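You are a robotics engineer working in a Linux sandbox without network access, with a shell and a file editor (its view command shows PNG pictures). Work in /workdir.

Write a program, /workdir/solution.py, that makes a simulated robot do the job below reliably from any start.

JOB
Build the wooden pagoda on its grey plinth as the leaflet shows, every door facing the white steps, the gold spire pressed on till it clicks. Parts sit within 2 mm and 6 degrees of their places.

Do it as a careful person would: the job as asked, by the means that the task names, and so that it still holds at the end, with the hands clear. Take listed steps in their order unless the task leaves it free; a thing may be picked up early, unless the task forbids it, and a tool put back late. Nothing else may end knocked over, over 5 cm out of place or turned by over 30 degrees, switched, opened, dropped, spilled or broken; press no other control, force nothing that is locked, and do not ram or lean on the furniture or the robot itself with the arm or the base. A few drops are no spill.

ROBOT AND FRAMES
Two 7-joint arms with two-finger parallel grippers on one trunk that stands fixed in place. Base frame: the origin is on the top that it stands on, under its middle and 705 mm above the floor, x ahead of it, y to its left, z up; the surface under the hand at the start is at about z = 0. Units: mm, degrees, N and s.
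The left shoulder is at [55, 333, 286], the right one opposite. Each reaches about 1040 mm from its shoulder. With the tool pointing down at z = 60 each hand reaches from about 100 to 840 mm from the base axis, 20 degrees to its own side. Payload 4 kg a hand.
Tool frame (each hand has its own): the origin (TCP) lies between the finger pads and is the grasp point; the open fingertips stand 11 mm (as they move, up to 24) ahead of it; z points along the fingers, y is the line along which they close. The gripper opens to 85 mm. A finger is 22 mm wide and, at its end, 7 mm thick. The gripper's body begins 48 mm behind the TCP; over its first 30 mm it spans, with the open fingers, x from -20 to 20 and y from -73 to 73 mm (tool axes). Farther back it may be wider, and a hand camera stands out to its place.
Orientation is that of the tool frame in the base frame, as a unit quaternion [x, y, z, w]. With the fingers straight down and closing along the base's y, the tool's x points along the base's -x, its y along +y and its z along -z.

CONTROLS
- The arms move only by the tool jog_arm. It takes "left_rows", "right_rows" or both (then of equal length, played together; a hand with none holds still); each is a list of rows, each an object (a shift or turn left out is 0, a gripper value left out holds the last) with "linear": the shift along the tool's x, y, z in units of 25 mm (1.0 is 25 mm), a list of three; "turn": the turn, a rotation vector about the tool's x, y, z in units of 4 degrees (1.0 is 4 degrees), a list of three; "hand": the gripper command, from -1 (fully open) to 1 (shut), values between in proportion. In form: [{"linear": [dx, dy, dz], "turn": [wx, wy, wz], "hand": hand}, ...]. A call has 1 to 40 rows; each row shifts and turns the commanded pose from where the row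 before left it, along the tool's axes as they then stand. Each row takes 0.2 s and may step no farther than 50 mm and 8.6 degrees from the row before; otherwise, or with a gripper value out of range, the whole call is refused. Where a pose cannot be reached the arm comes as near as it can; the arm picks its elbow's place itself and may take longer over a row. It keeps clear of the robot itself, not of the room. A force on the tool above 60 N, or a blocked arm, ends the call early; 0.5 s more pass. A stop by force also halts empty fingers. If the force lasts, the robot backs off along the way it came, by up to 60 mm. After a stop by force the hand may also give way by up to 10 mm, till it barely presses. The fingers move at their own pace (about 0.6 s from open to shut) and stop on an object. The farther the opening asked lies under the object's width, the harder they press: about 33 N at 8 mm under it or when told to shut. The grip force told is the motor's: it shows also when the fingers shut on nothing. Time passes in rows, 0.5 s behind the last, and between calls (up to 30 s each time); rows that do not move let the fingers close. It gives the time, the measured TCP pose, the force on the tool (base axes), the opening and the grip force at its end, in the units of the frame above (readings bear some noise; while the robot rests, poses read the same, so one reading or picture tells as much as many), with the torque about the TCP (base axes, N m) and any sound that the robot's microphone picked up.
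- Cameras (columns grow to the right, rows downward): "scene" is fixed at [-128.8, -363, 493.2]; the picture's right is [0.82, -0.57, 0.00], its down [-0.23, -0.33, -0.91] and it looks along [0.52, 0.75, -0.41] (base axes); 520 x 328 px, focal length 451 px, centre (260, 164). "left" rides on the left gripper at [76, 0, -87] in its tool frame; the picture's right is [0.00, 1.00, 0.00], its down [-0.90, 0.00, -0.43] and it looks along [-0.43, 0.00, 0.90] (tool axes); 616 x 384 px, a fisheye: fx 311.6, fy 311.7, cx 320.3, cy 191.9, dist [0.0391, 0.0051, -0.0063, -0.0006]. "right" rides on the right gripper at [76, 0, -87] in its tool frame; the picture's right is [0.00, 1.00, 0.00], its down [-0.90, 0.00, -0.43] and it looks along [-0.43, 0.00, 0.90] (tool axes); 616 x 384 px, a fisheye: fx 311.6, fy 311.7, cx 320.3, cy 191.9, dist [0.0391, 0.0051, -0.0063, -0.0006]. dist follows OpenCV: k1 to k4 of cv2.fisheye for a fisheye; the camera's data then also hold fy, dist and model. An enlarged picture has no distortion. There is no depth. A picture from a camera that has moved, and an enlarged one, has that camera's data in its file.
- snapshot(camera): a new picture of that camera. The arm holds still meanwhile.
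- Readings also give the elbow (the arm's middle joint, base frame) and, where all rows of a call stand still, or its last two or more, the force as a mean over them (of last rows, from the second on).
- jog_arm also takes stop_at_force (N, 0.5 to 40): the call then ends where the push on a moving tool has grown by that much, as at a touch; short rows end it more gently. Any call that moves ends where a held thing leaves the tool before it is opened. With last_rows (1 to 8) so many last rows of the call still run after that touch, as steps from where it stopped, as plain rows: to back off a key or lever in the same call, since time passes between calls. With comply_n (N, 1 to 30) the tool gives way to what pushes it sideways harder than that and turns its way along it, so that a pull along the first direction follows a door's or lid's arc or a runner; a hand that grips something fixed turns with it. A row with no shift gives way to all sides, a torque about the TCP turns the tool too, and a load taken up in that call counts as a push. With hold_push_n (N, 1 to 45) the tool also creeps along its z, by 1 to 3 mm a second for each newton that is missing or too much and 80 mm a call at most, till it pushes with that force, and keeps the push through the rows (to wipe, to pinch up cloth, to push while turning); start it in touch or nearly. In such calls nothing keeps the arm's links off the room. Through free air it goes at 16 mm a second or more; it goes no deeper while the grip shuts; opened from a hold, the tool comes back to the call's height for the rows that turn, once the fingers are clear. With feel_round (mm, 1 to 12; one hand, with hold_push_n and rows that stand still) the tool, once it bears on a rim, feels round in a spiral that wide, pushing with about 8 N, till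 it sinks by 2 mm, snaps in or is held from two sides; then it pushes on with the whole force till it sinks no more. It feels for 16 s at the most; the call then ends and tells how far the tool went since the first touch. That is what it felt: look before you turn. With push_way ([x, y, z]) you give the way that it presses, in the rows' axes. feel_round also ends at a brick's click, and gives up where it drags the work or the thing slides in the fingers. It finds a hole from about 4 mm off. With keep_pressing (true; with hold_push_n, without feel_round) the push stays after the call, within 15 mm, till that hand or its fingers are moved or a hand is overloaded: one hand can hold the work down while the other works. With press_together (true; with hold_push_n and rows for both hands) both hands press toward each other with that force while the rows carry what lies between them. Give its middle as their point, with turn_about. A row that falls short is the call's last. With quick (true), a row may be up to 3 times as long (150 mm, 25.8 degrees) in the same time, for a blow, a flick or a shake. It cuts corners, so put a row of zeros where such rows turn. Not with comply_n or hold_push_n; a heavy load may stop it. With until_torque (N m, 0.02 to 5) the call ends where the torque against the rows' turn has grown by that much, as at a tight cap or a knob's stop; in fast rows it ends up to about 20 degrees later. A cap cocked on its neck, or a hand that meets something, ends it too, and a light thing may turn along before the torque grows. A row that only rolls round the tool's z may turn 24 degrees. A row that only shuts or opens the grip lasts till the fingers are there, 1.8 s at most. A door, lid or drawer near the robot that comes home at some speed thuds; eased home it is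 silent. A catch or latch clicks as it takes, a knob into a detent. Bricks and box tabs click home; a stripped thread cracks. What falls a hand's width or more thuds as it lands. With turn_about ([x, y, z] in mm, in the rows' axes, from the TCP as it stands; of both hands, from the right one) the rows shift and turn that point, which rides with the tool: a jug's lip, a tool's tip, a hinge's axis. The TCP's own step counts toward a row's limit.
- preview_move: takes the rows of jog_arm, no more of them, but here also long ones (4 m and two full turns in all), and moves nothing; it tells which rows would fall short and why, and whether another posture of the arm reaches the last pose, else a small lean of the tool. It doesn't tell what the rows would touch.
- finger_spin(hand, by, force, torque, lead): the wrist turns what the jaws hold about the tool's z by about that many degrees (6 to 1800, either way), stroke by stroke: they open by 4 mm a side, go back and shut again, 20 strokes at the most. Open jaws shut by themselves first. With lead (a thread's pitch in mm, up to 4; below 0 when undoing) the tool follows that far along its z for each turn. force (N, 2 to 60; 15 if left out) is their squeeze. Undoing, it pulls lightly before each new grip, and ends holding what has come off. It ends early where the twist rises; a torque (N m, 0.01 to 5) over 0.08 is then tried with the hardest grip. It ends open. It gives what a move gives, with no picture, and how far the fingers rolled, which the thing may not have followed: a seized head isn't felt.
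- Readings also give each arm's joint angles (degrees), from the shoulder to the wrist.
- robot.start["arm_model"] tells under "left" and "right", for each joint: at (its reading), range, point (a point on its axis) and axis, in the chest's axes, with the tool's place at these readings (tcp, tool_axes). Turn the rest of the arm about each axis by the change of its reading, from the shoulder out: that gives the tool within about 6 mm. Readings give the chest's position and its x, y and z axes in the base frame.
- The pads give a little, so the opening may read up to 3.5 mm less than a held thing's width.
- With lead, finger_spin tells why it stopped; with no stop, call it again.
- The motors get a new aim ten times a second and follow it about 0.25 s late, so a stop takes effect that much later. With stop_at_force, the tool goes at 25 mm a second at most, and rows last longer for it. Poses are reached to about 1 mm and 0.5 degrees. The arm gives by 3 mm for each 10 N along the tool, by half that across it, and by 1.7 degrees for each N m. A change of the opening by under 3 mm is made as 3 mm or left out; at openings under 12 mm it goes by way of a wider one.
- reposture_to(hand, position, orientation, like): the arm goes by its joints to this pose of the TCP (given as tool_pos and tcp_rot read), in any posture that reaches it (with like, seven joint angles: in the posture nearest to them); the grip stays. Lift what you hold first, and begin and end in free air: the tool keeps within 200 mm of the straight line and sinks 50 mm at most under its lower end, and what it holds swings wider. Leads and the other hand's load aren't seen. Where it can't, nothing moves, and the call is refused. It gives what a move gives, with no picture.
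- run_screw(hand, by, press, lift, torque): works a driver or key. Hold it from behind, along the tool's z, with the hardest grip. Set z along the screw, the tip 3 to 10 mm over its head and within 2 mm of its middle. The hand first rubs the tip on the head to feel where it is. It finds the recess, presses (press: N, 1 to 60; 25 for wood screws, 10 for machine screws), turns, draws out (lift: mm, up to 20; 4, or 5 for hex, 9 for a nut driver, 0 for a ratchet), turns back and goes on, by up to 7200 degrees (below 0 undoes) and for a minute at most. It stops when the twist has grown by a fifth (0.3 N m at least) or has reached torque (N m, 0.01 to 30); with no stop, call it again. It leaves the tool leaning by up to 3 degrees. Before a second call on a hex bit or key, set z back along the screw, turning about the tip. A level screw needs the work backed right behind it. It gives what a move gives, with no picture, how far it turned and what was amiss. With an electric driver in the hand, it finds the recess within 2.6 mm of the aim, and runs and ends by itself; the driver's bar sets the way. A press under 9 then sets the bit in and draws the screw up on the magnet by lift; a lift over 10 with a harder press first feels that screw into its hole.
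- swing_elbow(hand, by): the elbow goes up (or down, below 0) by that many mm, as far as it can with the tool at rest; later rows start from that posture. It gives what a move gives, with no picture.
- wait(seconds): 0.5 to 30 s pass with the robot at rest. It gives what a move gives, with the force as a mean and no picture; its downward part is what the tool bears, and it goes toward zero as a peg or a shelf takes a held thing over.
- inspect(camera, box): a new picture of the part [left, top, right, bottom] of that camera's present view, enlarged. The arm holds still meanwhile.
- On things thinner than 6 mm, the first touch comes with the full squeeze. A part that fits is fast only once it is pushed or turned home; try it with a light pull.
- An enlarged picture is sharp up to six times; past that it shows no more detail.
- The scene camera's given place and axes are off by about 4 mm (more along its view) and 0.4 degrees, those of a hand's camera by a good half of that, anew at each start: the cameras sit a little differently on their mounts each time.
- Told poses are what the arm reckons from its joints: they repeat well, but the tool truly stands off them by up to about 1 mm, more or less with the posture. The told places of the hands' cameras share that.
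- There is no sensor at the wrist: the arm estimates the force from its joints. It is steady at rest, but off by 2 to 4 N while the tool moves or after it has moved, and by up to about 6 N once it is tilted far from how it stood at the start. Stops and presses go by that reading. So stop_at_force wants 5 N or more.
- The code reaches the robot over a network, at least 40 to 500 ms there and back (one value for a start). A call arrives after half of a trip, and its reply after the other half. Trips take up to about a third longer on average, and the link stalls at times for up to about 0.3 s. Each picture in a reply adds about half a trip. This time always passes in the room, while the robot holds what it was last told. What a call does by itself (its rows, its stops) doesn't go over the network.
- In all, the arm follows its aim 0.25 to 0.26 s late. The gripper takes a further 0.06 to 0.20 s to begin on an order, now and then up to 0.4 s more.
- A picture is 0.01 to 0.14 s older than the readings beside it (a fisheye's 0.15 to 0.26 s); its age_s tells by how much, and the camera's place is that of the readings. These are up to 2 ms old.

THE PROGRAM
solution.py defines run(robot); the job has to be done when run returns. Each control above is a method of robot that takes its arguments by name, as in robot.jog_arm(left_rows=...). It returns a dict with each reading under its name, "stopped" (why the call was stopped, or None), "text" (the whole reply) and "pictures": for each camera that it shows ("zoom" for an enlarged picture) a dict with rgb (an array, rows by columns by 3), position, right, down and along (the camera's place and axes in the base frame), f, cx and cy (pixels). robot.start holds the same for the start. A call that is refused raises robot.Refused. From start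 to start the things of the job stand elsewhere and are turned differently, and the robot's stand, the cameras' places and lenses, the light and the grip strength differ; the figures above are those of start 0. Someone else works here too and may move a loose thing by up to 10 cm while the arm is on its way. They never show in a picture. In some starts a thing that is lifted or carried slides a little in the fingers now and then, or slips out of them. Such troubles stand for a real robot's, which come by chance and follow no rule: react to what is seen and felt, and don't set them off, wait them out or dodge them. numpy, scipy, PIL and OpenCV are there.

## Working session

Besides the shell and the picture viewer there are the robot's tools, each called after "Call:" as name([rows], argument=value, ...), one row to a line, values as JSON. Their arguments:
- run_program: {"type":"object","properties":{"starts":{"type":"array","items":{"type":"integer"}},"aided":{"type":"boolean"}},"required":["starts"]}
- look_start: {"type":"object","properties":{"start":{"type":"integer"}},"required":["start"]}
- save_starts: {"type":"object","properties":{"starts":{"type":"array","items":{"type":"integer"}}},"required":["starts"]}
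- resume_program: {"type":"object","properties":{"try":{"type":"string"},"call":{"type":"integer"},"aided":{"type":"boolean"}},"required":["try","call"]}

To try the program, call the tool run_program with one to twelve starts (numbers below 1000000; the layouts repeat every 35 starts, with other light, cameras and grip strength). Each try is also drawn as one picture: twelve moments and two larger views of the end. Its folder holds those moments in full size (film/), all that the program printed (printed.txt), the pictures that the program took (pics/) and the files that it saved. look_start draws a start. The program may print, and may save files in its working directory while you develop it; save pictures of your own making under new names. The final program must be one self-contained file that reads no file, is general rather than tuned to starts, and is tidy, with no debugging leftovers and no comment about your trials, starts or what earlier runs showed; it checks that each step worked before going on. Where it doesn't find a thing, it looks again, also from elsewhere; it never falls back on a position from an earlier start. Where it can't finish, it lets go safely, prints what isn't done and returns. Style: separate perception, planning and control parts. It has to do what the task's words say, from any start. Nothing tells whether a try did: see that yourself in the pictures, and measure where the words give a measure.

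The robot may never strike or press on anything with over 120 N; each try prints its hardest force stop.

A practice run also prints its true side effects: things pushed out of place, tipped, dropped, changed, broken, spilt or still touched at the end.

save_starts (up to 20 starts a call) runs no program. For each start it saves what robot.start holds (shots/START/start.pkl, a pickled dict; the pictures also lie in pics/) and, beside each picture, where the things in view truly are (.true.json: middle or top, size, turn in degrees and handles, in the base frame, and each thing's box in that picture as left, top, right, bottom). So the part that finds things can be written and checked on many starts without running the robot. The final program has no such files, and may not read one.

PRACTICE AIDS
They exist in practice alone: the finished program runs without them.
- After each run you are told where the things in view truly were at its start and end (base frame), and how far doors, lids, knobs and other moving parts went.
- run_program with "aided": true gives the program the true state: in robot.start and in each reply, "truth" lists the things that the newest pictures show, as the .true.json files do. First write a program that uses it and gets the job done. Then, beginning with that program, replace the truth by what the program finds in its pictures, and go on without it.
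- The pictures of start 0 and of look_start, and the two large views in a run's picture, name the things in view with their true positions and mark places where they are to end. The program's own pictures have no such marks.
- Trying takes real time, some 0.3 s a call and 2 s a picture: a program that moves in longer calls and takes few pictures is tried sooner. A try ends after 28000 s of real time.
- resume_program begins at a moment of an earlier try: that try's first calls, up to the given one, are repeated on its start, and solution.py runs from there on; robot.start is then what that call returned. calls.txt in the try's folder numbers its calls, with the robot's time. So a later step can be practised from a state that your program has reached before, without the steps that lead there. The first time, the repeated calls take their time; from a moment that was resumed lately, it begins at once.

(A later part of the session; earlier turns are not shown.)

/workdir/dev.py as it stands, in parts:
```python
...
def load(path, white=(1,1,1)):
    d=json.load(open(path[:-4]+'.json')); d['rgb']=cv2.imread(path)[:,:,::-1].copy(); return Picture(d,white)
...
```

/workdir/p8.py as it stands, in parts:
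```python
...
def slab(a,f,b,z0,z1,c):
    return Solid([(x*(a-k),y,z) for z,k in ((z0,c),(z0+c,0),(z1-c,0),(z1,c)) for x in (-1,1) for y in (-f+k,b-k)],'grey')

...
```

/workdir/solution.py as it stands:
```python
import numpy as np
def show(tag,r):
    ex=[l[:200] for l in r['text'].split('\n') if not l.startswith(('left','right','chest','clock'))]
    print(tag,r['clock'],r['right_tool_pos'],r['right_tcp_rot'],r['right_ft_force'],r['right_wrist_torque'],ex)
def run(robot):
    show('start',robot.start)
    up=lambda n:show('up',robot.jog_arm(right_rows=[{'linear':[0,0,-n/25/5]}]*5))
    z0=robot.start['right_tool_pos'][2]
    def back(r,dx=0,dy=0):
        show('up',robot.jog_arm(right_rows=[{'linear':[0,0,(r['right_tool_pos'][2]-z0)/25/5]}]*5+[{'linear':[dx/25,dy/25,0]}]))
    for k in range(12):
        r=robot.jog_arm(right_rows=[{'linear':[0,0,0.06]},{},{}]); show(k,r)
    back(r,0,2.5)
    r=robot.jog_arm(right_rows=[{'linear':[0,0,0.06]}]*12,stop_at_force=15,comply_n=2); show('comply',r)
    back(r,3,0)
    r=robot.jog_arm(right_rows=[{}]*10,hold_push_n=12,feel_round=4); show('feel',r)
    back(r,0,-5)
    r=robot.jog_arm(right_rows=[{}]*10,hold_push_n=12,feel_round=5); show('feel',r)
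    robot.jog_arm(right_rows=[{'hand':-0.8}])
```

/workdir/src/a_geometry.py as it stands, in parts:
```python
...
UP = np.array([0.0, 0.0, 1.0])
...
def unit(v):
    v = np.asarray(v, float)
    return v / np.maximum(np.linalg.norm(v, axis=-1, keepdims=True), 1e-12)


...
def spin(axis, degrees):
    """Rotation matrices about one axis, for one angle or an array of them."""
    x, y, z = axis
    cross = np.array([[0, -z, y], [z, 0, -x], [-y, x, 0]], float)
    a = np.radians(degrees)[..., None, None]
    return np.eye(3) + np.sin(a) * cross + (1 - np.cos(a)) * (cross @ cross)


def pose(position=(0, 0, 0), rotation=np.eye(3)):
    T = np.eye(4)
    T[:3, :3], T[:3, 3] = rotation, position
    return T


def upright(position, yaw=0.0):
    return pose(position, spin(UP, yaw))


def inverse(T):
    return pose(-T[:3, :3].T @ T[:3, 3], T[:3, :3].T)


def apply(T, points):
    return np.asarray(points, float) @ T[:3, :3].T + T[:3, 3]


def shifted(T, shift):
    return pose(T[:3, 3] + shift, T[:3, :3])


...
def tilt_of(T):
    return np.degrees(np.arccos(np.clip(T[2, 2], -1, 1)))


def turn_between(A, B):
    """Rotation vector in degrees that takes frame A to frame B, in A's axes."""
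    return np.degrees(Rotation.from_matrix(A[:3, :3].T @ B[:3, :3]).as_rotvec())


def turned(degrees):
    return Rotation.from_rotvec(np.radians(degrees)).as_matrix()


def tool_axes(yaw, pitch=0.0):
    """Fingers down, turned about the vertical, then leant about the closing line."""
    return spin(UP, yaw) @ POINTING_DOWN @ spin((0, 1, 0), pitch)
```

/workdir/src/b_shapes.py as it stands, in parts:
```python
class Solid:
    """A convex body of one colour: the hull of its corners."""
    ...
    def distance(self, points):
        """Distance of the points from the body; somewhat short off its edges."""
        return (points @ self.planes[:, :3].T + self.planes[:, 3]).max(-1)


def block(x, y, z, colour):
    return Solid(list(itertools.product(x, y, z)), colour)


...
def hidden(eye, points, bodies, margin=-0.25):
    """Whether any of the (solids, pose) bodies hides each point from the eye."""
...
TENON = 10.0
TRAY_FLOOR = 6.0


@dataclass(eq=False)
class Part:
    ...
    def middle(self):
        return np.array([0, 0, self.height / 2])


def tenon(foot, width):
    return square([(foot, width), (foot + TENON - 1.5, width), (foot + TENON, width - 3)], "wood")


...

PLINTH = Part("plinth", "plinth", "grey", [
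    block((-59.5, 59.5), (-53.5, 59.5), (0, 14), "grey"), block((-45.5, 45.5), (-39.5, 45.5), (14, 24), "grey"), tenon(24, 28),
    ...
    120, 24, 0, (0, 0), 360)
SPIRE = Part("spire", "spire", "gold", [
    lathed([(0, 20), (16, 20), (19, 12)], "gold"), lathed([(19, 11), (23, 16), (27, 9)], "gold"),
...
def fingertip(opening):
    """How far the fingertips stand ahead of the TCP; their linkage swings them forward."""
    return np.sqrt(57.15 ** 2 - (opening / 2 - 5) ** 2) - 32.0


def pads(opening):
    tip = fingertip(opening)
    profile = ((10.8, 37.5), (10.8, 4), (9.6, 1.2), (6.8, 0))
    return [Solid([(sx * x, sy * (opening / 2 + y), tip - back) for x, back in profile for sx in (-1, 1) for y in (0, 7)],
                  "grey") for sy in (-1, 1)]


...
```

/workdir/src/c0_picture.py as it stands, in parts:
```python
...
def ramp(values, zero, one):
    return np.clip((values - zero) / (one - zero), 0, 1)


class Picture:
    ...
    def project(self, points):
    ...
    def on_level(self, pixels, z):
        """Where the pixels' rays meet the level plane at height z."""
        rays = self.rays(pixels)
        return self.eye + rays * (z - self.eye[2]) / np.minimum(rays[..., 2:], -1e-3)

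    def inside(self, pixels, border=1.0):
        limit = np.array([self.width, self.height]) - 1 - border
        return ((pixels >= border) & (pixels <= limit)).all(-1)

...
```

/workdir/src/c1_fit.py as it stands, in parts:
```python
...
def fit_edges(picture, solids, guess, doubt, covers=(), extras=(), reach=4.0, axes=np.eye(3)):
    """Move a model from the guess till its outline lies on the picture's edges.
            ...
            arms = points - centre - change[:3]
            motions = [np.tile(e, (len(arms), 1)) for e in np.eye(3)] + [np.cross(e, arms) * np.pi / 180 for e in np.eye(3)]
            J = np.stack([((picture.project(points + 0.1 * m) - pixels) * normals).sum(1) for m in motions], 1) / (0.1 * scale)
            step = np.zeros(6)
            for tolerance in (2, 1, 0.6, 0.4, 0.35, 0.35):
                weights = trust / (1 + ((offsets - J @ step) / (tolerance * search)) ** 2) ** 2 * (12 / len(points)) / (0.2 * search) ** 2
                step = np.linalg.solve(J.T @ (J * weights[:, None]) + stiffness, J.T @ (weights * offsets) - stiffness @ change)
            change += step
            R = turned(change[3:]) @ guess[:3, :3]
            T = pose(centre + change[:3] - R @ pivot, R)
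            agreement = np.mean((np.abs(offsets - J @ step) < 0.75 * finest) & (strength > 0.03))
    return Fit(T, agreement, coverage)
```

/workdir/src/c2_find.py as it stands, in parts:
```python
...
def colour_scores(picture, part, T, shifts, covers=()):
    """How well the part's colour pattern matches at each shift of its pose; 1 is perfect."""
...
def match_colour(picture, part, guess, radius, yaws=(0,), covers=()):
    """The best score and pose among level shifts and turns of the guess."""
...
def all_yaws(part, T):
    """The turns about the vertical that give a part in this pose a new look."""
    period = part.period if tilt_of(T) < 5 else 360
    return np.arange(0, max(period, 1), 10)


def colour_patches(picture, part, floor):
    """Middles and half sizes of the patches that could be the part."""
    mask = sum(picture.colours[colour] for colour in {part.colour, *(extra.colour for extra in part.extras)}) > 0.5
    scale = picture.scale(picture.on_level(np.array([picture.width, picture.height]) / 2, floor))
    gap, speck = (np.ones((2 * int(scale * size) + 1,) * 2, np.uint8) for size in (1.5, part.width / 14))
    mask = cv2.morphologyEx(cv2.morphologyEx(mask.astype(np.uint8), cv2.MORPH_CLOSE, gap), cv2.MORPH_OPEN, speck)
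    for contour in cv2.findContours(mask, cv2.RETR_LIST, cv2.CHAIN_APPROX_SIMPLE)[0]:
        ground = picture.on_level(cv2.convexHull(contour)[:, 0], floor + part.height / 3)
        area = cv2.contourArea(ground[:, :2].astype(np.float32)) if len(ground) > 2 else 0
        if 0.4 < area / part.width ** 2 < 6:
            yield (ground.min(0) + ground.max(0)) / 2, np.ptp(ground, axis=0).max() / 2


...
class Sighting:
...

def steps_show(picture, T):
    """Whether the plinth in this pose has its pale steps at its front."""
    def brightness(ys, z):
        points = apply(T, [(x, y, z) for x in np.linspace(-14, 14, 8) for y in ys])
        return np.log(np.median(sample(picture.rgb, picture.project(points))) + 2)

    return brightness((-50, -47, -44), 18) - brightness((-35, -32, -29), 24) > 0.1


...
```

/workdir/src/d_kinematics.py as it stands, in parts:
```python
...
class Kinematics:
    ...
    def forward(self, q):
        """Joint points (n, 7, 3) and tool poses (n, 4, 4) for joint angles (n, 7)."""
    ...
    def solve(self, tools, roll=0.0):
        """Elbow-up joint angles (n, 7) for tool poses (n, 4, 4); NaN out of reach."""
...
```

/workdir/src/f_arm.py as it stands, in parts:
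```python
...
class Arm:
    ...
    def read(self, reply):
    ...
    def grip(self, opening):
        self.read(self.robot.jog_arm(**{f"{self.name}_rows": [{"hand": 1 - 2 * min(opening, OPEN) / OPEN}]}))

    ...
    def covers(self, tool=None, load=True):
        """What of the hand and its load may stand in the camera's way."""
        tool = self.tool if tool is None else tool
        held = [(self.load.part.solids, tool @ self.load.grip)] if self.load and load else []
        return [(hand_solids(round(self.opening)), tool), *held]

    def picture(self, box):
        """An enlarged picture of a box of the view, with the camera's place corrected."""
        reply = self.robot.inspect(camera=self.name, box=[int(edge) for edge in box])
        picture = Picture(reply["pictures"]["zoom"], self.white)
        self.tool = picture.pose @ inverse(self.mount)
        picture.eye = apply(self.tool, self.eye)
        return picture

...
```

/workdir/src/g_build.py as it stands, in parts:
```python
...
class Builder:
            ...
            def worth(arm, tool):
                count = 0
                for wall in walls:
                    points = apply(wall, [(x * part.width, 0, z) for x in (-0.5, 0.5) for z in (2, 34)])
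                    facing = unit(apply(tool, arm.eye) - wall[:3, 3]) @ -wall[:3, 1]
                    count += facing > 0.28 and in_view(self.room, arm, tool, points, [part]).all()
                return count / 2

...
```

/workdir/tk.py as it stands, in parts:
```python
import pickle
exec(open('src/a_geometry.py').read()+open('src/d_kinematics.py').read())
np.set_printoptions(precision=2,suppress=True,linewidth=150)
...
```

View /workdir/v/a.png

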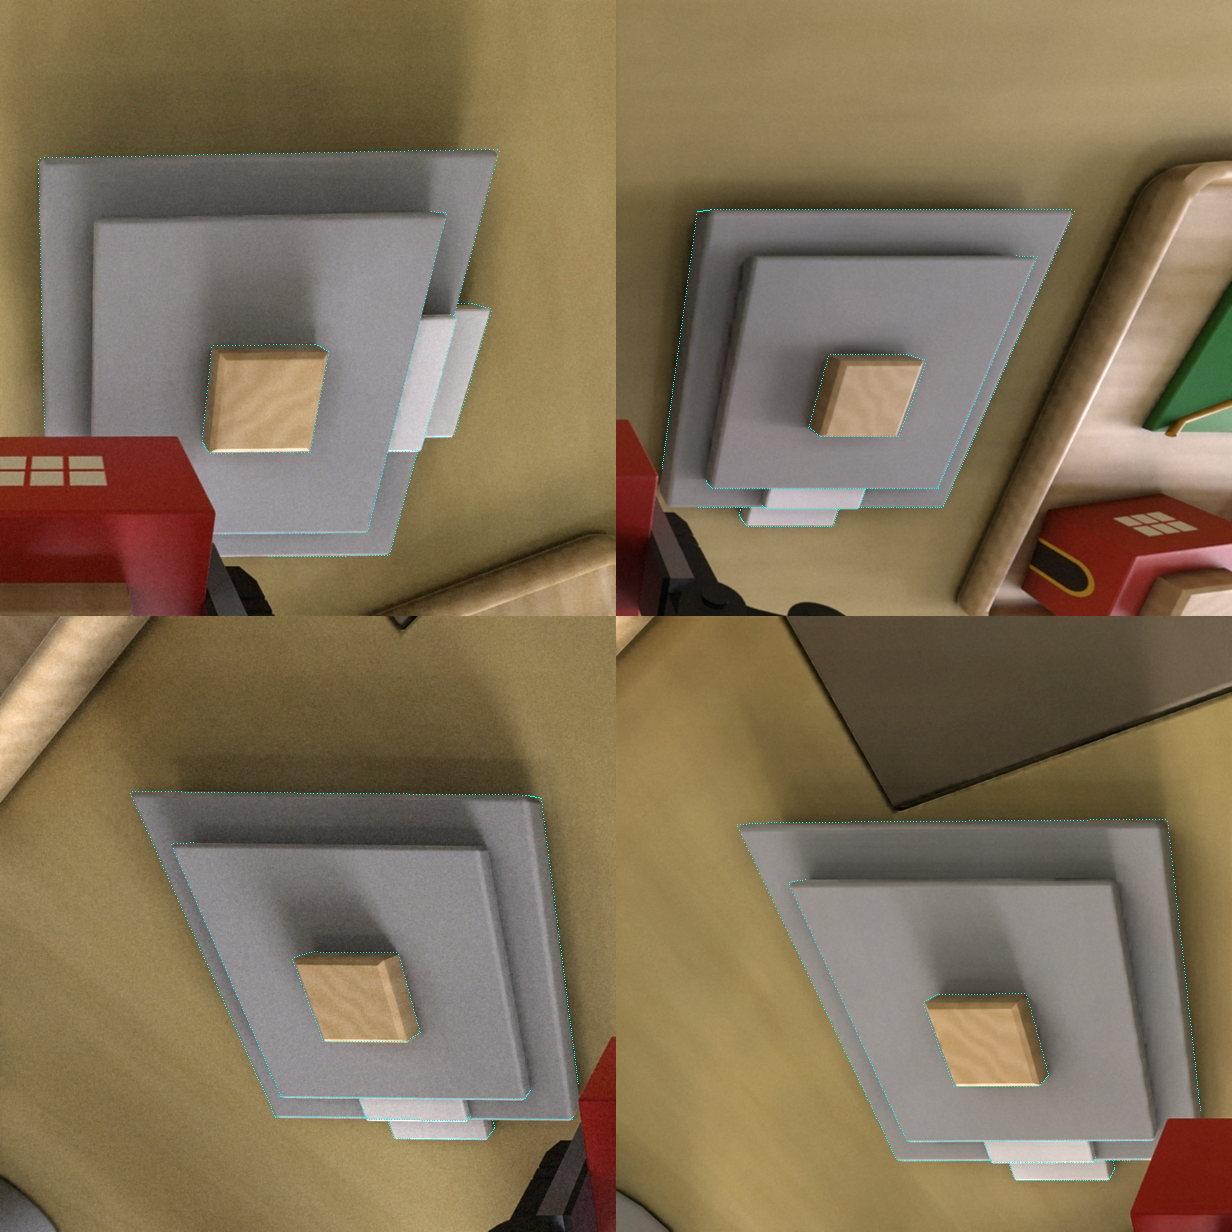

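```bash
cd /workdir && cp -r src src_v1 && python - <<'E'
import re
def sub(path, old, new, count=1):
    s=open(path).read(); assert old in s,(path,old); open(path,'w').write(s.replace(old,new,count))
# ---- shapes
sub('src/b_shapes.py','TRAY_FLOOR = 6.0\n','TRAY_FLOOR = 6.0\nTRAY_RIM = 14.0\n')
s=open('src/b_shapes.py').read()
a=s.index('PLINTH = Part('); b=s.index('SPIRE = Part(')
s=s[:a]+'''def slab(width, foot, top):
    """A tier of the plinth, with eased edges and cut back at the front for the steps."""
    half = width / 2
    return Solid([(x, y, z) for z, ease in ((foot, 1), (foot + 1, 0), (top - 1, 0), (top, 1))
                  for x in (ease - half, half - ease) for y in (ease + 5 - half, half - ease)], "grey")


STEPS = [block((-19.8, 19.8), (-69, -54), (0, 8.5), "white"), block((-19.8, 19.8), (-53, -40), (15, 19.5), "white")]
PLINTH = Part("plinth", "plinth", "grey", [slab(120, 0, 16), slab(92, 14, 24), tenon(24, 28), *STEPS], 120, 24, 0, (0, 0), 360)
'''+s[b:]
s=s.replace('''        return np.array([0, 0, self.height / 2])
''','''        return np.array([0, 0, self.height / 2])

    def foot(self, T):
        """The height of its lowest point in this pose."""
        return apply(T, self.corners)[:, 2].min()
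''')
open('src/b_shapes.py','w').write(s)
sub('src/a_geometry.py','''def tool_axes(''','''def nudged(T, pivot, change):
    """The pose after a shift and a turn (six numbers, base axes) about one of its own points."""
    R = turned(change[3:]) @ T[:3, :3]
    return pose(apply(T, pivot) + change[:3] - R @ pivot, R)


def tool_axes(''')
sub('src/c1_fit.py','''            R = turned(change[3:]) @ guess[:3, :3]
            T = pose(centre + change[:3] - R @ pivot, R)
''','''            T = nudged(guess, pivot, change)
''')
# ---- finding
s=open('src/c2_find.py').read()
a=s.index('def colour_patches'); b=s.index('def steps_show')
s=s[:a]+'''def colour_patches(picture, part, covers):
    """Middles and half sizes, at the height of the trays, of the patches that could be the part."""
    colours = {part.colour, *(extra.colour for extra in part.extras)}
    mask = (sum(picture.colours[colour] for colour in colours) > 0.5).astype(np.uint8)
    for solids, T in covers:
        for solid in solids:
            if solid.colour in colours or solid.colour == "wood":
                pixels = picture.project(apply(T, solid.corners)).clip(-9999, 9999)
                cv2.fillConvexPoly(mask, cv2.convexHull(pixels.round().astype(np.int32)), 0)
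    scale = picture.scale(picture.on_level(np.array([picture.width, picture.height]) / 2, 0))
    gap, speck = (np.ones((2 * int(scale * size) + 1,) * 2, np.uint8) for size in (1.5, part.width / 14))
    mask = cv2.morphologyEx(cv2.morphologyEx(mask, cv2.MORPH_CLOSE, gap), cv2.MORPH_OPEN, speck)
    for contour in cv2.findContours(mask, cv2.RETR_LIST, cv2.CHAIN_APPROX_SIMPLE)[0]:
        ground = picture.on_level(cv2.convexHull(contour)[:, 0], TRAY_FLOOR / 2 + part.height / 3)
        area = cv2.contourArea(ground[:, :2].astype(np.float32)) if len(ground) > 2 else 0
        if 0.4 < area / part.width ** 2 < 6:
            yield (ground.min(0) + ground.max(0)) / 2, np.ptp(ground, axis=0).max() / 2


def lying(part, tip, roll=0.0, floor=TRAY_FLOOR):
    """The part at rest on the floor, tipped by an angle over an edge or, with a roll, a corner."""
    T = pose(rotation=spin((1, 0, 0), tip) @ spin(UP, roll))
    return shifted(T, UP * (floor - part.foot(T)))


def fallen_stances(part):
    """The ways in which a part may lie after a fall."""
    return [lying(part, tip, roll, TRAY_FLOOR / 2) for tip in (0, 15, 30, 50, 70, 90, 115, 145, 180)
            for roll in ((0, 45) if part.period and tip % 90 else (0,))]


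def set_in_line(part, stance, eye, point):
    """The part in this stance with its middle on the line of sight through a point."""
    middle = apply(stance, part.middle)
    return shifted(stance, eye + (point - eye) * (middle[2] - eye[2]) / (point[2] - eye[2]) - middle)


def matches(picture, part, stances, point, radius, covers):
    """Colour scores and rough poses near a line of sight, for each stance and quarter turn; the best first."""
    found = []
    for stance in stances:
        guess, yaws = set_in_line(part, stance, picture.eye, point), all_yaws(part, stance)
        found += [match_colour(picture, part, guess, radius, quarter, covers)
                  for quarter in np.array_split(yaws, max(1, len(yaws) // 9))]
    return sorted(found, key=lambda match: -match[0])


def candidates(picture, part, stances, covers):
    """Scores and rough poses of all that looks like the part in one of these stances."""
    found = [matches(picture, part, stances, middle, 8 + max(0, half - part.width / 2) * 0.7, covers)[0]
             for middle, half in colour_patches(picture, part, covers)]
    return sorted((match for match in found if match[0] > 0.4), key=lambda match: -match[0])


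@dataclass
class Sighting:
    pose: np.ndarray
    colour: float
    agreement: float
    coverage: float

    @property
    def quality(self):
        return self.colour + self.agreement

    @property
    def good(self):
        return self.colour > 0.35 and self.agreement > 0.5 and self.quality > 1.35 and self.coverage > 0.35


def best_of(sightings):
    return max(sightings, key=lambda sighting: sighting.quality)


def judge(picture, part, guess, doubt, covers, axes=np.eye(3)):
    """Fit the part's outline from the guess, and rate the result."""
    fit = fit_edges(picture, part.solids, guess, doubt, covers, part.extras, 5.0, axes)
    return Sighting(fit.pose, colour_scores(picture, part, fit.pose, np.zeros(3), covers)[0], fit.agreement, fit.coverage)


def measure(picture, part, guess, doubt, covers, axes=np.eye(3)):
    """The part's pose near the guess; a doubtful fit is tried again from poses round it."""
    best = judge(picture, part, guess, doubt, covers, axes)
    scatter = np.random.default_rng(0).normal(size=(60, 6)) * doubt @ np.kron(np.eye(2), axes).T
    for spread in (1.5, 0.5):
        if best.agreement > 0.9:
            break
        starts = [nudged(guess, part.middle, spread * change) for change in scatter]
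        starts.sort(key=lambda T: -colour_scores(picture, part, T, np.zeros(3), covers)[0])
        best = best_of([best, *(judge(picture, part, T, doubt, covers, axes) for T in (best.pose, *starts[:3]))])
        guess = best.pose
    return best


def recognise(picture, part, stances, point, doubt, covers):
    """The best sighting of the part near a line of sight, in one of these stances and turned in any way."""
    best = best_of(judge(picture, part, T, doubt, covers) for _, T in matches(picture, part, stances, point, 14, covers)[:10])
    return best_of([best, measure(picture, part, best.pose, doubt, covers)]) if best.quality > 1 else best


'''+s[b:]
s=s.replace("brightness((-50, -47, -44), 18)","brightness((-50, -47, -44), 19.5)")
open('src/c2_find.py','w').write(s)
E
cat > src/e_plan.py <<'E'


@dataclass
class Load:
    """A part in the fingers and its pose in the tool frame."""
    part: Part
    grip: np.ndarray

    def tool_for(self, T):
        return T @ inverse(self.grip)


def hand_spheres(opening, load=None):
    """Centres in the tool frame and radii of spheres round the hand, its camera and its load."""
    tip, half = fingertip(opening), opening / 2
    spheres = [(x, s * (half + 6), tip - back, 6) for x in (-5, 5) for s in (-1, 1) for back in (6, 18, 30)]
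    spheres += [(0, s * y, z, r) for s in (-1, 1) for y, z, r in ((half + 14, tip - 52, 19), (52, -68, 22))]
    spheres += [(0, 0, z, 43) for z in (-90, -135, -180, -225, -270)] + [(80, y, -100, 25) for y in (-15, 15)]
    if load:
        spheres += [(*point, 1) for point in apply(load.grip, load.part.shell)]
    return np.array(spheres)[:, :3], np.array(spheres)[:, 3]


def arm_spheres(kinematics, q, opening, load=None):
    """Centres (n, m, 3) and radii (m) of spheres round an arm, from its upper arm outward."""
    points, tools = kinematics.forward(q)
    shares = np.linspace(0.25, 1, 5)[:, None]
    links = [points[:, None, a] * (1 - shares) + points[:, None, b] * shares for a, b in ((1, 3), (3, 5))]
    centres, radii = hand_spheres(opening, load)
    hand = centres @ tools[:, :3, :3].transpose(0, 2, 1) + tools[:, None, :3, 3]
    return np.concatenate([*links, hand], 1), np.concatenate([np.full(5, 52), np.full(5, 47), radii])


class Room:
    """Where the parts are, and how much space one arm has while the other rests."""

    def __init__(self, arms):
        self.arms = arms
        self.places = {}                # poses of the resting parts
        self.traces = {}                # where the lost parts were last
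        self.spots = {}                 # level places on which the parts have stood
        self.tried = []                 # tool poses that led to nothing
        self.ground = np.empty((0, 2))  # outline of the area that the kit takes up
        self.headroom = TRAY_RIM        # height under which the hands do not cross it

    def note(self, part, T):
        self.places[part] = T
        self.traces.pop(part, None)
        points = np.vstack([self.ground, apply(T, part.corners)[:, :2]])
        self.ground = points[ConvexHull(points).vertices]

    def bodies(self, without=()):
        return [(part.solids, T) for part, T in self.places.items() if part not in without]

    def crossing_height(self):
        return max([self.headroom, *(apply(T, part.corners)[:, 2].max() for part, T in self.traces.items())])

    def _off_parts(self, centres, radii, without):
        gaps = np.full(centres.shape[:2], 99.0)
        for solids, T in self.bodies(without):
            local = apply(inverse(T), centres)
            near = np.linalg.norm(local, axis=-1) - radii < 130
            for solid in solids:
                gaps[near] = np.minimum(gaps[near], solid.distance(local[near]) - np.broadcast_to(radii, near.shape)[near])
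        return gaps.min(1)

    def _off_robot(self, arm, centres, radii):
        other = next(one for one in self.arms if one is not arm)
        posts = [(*one.base[:2], z, 52) for one in self.arms for z in range(0, 350, 40)]
        posts = np.array(posts + [(0, 0, z, 50) for z in range(0, 1100, 50)])
        others, sizes = arm_spheres(other.kinematics, other.resting, OPEN)
        others, sizes = np.vstack([posts[:, :3], others[0]]), np.concatenate([posts[:, 3], sizes])
        gaps = cdist(centres[:, 2:].reshape(-1, 3), others).reshape(len(centres), -1, len(others)) - sizes
        return (gaps.min(2) - radii[2:]).min(1)

    def _off_surroundings(self, centres, radii):
        """Unknown things stand round the kit, so the arms keep inside a funnel over it."""
        if not len(self.ground):
            return np.full(len(centres), 99.0)
        planes = ConvexHull(self.ground).equations
        outside = (centres[..., :2] @ planes[:, :2].T + planes[:, 2]).max(-1)
        height = centres[..., 2]
        over_slope = np.maximum((height - 1.8 * (outside - 45)) / 2.06, height - 280)
        sides = [arm.base[1] for arm in self.arms]
        left, right = max(self.ground[:, 1].max() + 65, max(sides) + 85), min(self.ground[:, 1].min() - 65, min(sides) - 85)
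        walls = [left - centres[..., 1], centres[..., 1] - right, max(self.ground[:, 0].max() + 240, 620) - centres[..., 0]]
        return (np.minimum.reduce([over_slope, *walls]) - radii)[:, 2:].min(1)

    def clearance(self, arm, q, opening, load=None, without=(), floor=-np.inf):
        """The least gap, for each posture, between the arm and all that it must not touch.

        Only the fingertips and the load may go under the trays' rims, and nothing under the floor.
        """
        centres, radii = arm_spheres(arm.kinematics, np.nan_to_num(q), opening, load)
        floors = np.where(radii > 6, max(floor, TRAY_RIM), floor)
        return np.minimum.reduce([self._off_parts(centres, radii, without), self._off_robot(arm, centres, radii) - 10,
                                  self._off_surroundings(centres, radii), (centres[..., 2] - radii - floors).min(1)])

    def strain(self, arm, tools, opening, load=None, without=()):
        """A cost for each tool pose that grows near obstacles, joint limits and failures; infinite beyond."""
        q = arm.kinematics.solve(tools)
        slack = np.minimum(arm.kinematics.slack(q), np.nan_to_num(np.minimum(q[:, 3] - 18, WRIST_ROLL - np.abs(q[:, 6]))))
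        cost = np.full(len(q), np.inf)
        usable = slack > 2
        if usable.any():
            gaps = self.clearance(arm, q[usable], opening, load, without)
            cost[usable] = (np.where(gaps > -3, 4 * ramp(gaps, 20, 0) ** 2 + 40 * ramp(gaps, 0, -3), np.inf)
                            + 4 * ramp(slack[usable], 12, 2) ** 2 + np.abs(q[usable, 6]) / 180)
        for T in self.tried:
            change = tools - T
            cost += 6 * ramp(np.linalg.norm(change[:, :3, 3], axis=1) / 80 + np.linalg.norm(change[:, :3, :3], axis=(1, 2)), 1, 0)
        return cost


def raised(tools, height):
    tools = np.array(tools)
    tools[..., 2, 3] += height
    return tools


def drawn_back(tool, distance):
    """The tool moved as nearly upward as it can go without crossing its closing line."""
    return shifted(tool, distance * unit(UP - tool[2, 1] * tool[:3, 1]))


def line(A, B, step, turn=7.0):
    """Tool poses from A to B in even steps, without A."""
    shift, rotation = B[:3, 3] - A[:3, 3], turn_between(A, B)
    count = int(np.ceil(max(np.linalg.norm(shift) / step, np.linalg.norm(rotation) / turn, 1e-6)))
    return [pose(A[:3, 3] + shift * k / count, A[:3, :3] @ turned(rotation * k / count)) for k in range(1, count + 1)]


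def plan_route(room, arm, goal, posture=None):
    """The lowest clear way to the goal: how far to rise, postures to swing through, how far to sink; or None."""
    kinematics = arm.kinematics
    posture = kinematics.solve(goal)[0] if posture is None else posture
    margin = min(20, room.clearance(arm, np.array([arm.joints, posture]), arm.opening, arm.load).min() - 2)
    best = (min(0, margin - 3), None)
    heights = sorted(itertools.product(range(0, 481, 30), repeat=2), key=lambda pair: (max(pair), sum(pair)))
    for up, down in dict.fromkeys((max(0, a - arm.tool[2, 3]), max(0, b - goal[2, 3])) for a, b in heights):
        first = kinematics.solve(line(arm.tool, raised(arm.tool, up), 15), arm.joints[2]) if up else arm.joints[None]
        last = kinematics.solve(line(goal, raised(goal, down), 15)) if down else posture[None]
        bends = [q[-1, 3] for q, height in ((first, up), (last, down)) if height]
        if min(kinematics.slack(first).min() if up else 1, kinematics.slack(last).min()) < 1 or min(bends, default=90) < 15:
            continue
        sweep = np.abs(last[-1] - first[-1])
        across = np.linspace(first[-1], last[-1], int(sweep[:6].max()) + 20)
        gap = min(room.clearance(arm, np.vstack([first, last]), arm.opening, arm.load).min(),
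                  room.clearance(arm, across, arm.opening, arm.load, floor=room.crossing_height()).min())
        if gap > best[0]:
            best = (gap, (up, np.linspace(first[-1], last[-1], int(sweep[:6].max() / 75) + 2)[1:], down))
        if gap >= margin:
            break
    return best[1]


@functools.cache
def grips_on(part):
    """Ways to hold a part between two walls: its poses in the tool frame, and their costs."""
    low, high = part.grip_span
    leans = [0, 7, 14, 21, 28, 35] + ([] if part.kind == "roof" else [42, 49, 56, 70, 90, 115, 135, 180])
    grips, costs = [], []
    for yaw, lean in itertools.product(range(0, 360, part.period or 30), {*leans, *(-lean for lean in leans)}):
        axes = tool_axes(yaw, lean)
        if abs(lean) <= 35:
            depth = min((high - low) / 2, 11)
            bearing = low - depth * axes[2, 2] + 9 * abs(axes[2, 0])
        else:
            bearing, depth = (19, 6) if part.kind == "storey" else (9, 0.5)
        grips.append(inverse(pose(UP * bearing - axes[:, 2] * (fingertip(part.grip_width) - depth), axes)))
        costs.append(abs(lean) / (5 if part.kind == "storey" else 3))
    return np.array(grips), np.array(costs)


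def seats_like(part, T):
    """All poses that count as the same place for the part."""
    return [T] if part.kind == "storey" else [T @ upright((0, 0, 0), yaw) for yaw in range(0, 360, part.period or 30)]


def station_costs(room, arm, part, poses, grips):
    """The cost (poses, grips) of taking or leaving the part in each pose with each grip."""
    tools = np.array(poses)[:, None] @ np.linalg.inv(grips)
    tips = np.vstack([pad.corners for pad in pads(part.grip_width)])
    lowest = (tools[..., 2, :3] @ tips.T).min(-1) + tools[..., 2, 3] - np.array([[part.foot(T)] for T in poses])
    lean = np.degrees(np.arccos(np.clip(-tools[..., 2, 2], -1, 1)))
    cost = np.where((lowest > 0.5) & (lean < 62) & (np.abs(tools[..., 2, 1]) < 0.65), lean / 25, np.inf)
    usable = np.isfinite(cost)
    if usable.any():
        cost[usable] += (room.strain(arm, tools[usable], part.grip_width + GRIP_PLAY, without=[part])
                         + room.strain(arm, raised(tools[usable], LOOK_HEIGHT), OPEN, without=[part]))
    return cost


def plan_transfer(room, part, goals, extra=0.0):
    """The arm and grip that take the part most easily to one of the goals; or (None, None)."""
    grips, costs = grips_on(part)
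    best = (np.inf, None, None)
    for arm in room.arms:
        cost = costs + station_costs(room, arm, part, [room.places[part]], grips)[0]
        usable = np.isfinite(cost)
        if usable.any() and len(goals):
            cost[usable] += (station_costs(room, arm, part, goals, grips[usable]) + np.reshape(extra, (-1, 1))).min(0)
            best = min(best, (cost.min(), arm, Load(part, grips[cost.argmin()])), key=lambda plan: plan[0])
    return best[1:]


def plan_goal(room, arm, goals, extra=0.0):
    """The goal at which the arm can leave its load most easily; or None."""
    if len(goals):
        cost = station_costs(room, arm, arm.load.part, goals, arm.load.grip[None])[:, 0] + extra
        if np.isfinite(cost.min()):
            return goals[cost.argmin()]
    return None


def plan_stopovers(room, part, now, seats):
    """Free places where the part can be left for a new grip, and their costs."""
    goals, extra = [], []
    for owner, spot in room.spots.items():
        gaps = [np.linalg.norm((T - spot)[:2, 3]) - 0.6 * (other.width + part.width)
                for other, T in room.places.items() if other is not part]
        if owner.width >= part.width and min(gaps, default=1) > (-12 if owner is part else 0):
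            for yaw, tip in itertools.product(range(0, 360, 30), (0, 90) if tilt_of(now) > 110 and part.kind != "roof" else (0,)):
                goals.append(spot @ upright((0, 0, 0), yaw) @ set_in_line(part, lying(part, tip, floor=0), 999 * UP, 0 * UP))
                overhangs = part.period and yaw % 90 and owner.width < 1.3 * part.width
                extra.append(np.linalg.norm((spot - now)[:2, 3]) / 100 + (8 if overhangs else 0) + tip)
    if not goals:
        return goals, np.zeros(0)
    grips, costs = grips_on(part)
    grips, costs = grips[costs < 12], costs[costs < 12]
    onward = [(station_costs(room, arm, part, goals, grips) + station_costs(room, arm, part, seats, grips).min(0) + costs).min(1)
              for arm in room.arms]
    return goals, extra + np.minimum(np.min(onward, 0), 40)


def in_view(room, arm, tool, points, without=()):
    """Which points the hand's camera would see from this tool pose."""
    shown = arm.lens.inside(arm.pixels(points, tool), 12)
    return shown & ~hidden(apply(tool, arm.eye), points, arm.covers(tool) + room.bodies(without), 2.0)


def views_of(point, distance):
    """Tool poses that have the point in the picture, from many sides."""
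    spots = [(10, 0), (-15, 0), (-15, 0.5), (-15, -0.5), (45, 0.55), (45, -0.55)]
    return np.array([pose(point, tool_axes(yaw, lean)) @ pose((-x, -side * (distance + 87), -distance))
                     for yaw in range(0, 360, 30) for lean in (0, 18, -18) for x, side in spots])


def plan_view(room, arms, tools, worth):
    """The arm and tool pose with the most `worth(arm, tool)` for the least cost; or (None, None)."""
    best = (-np.inf, None, None)
    for arm in arms:
        cost = room.strain(arm, tools, arm.opening, arm.load)
        cost += np.nan_to_num(np.abs(arm.kinematics.solve(tools) - arm.joints).max(1)) / 60
        for i in np.flatnonzero(np.isfinite(cost)):
            value = worth(arm, tools[i])
            if value > 0:
                best = max(best, (20 * value - cost[i], arm, tools[i]), key=lambda view: view[0])
    return best[1:]
E
grep -h -o "heard[^\]]*" runs/01[1-4]*/printed.txt | head -5; grep -h "feel_round" -B3 -A8 runs/014_start13/solution.py | tail -40
```

```text
heard:
heard:
heard']
    back(r,0,2.5)
    r=robot.jog_arm(right_rows=[{'linear':[0,0,0.06]}]*12,stop_at_force=15,comply_n=2); show('comply',r)
    back(r,3,0)
    r=robot.jog_arm(right_rows=[{}]*10,hold_push_n=12,feel_round=4); show('feel',r)
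    back(r,0,-5)
    r=robot.jog_arm(right_rows=[{}]*10,hold_push_n=12,feel_round=5); show('feel',r)
    robot.jog_arm(right_rows=[{'hand':-0.8}])
```

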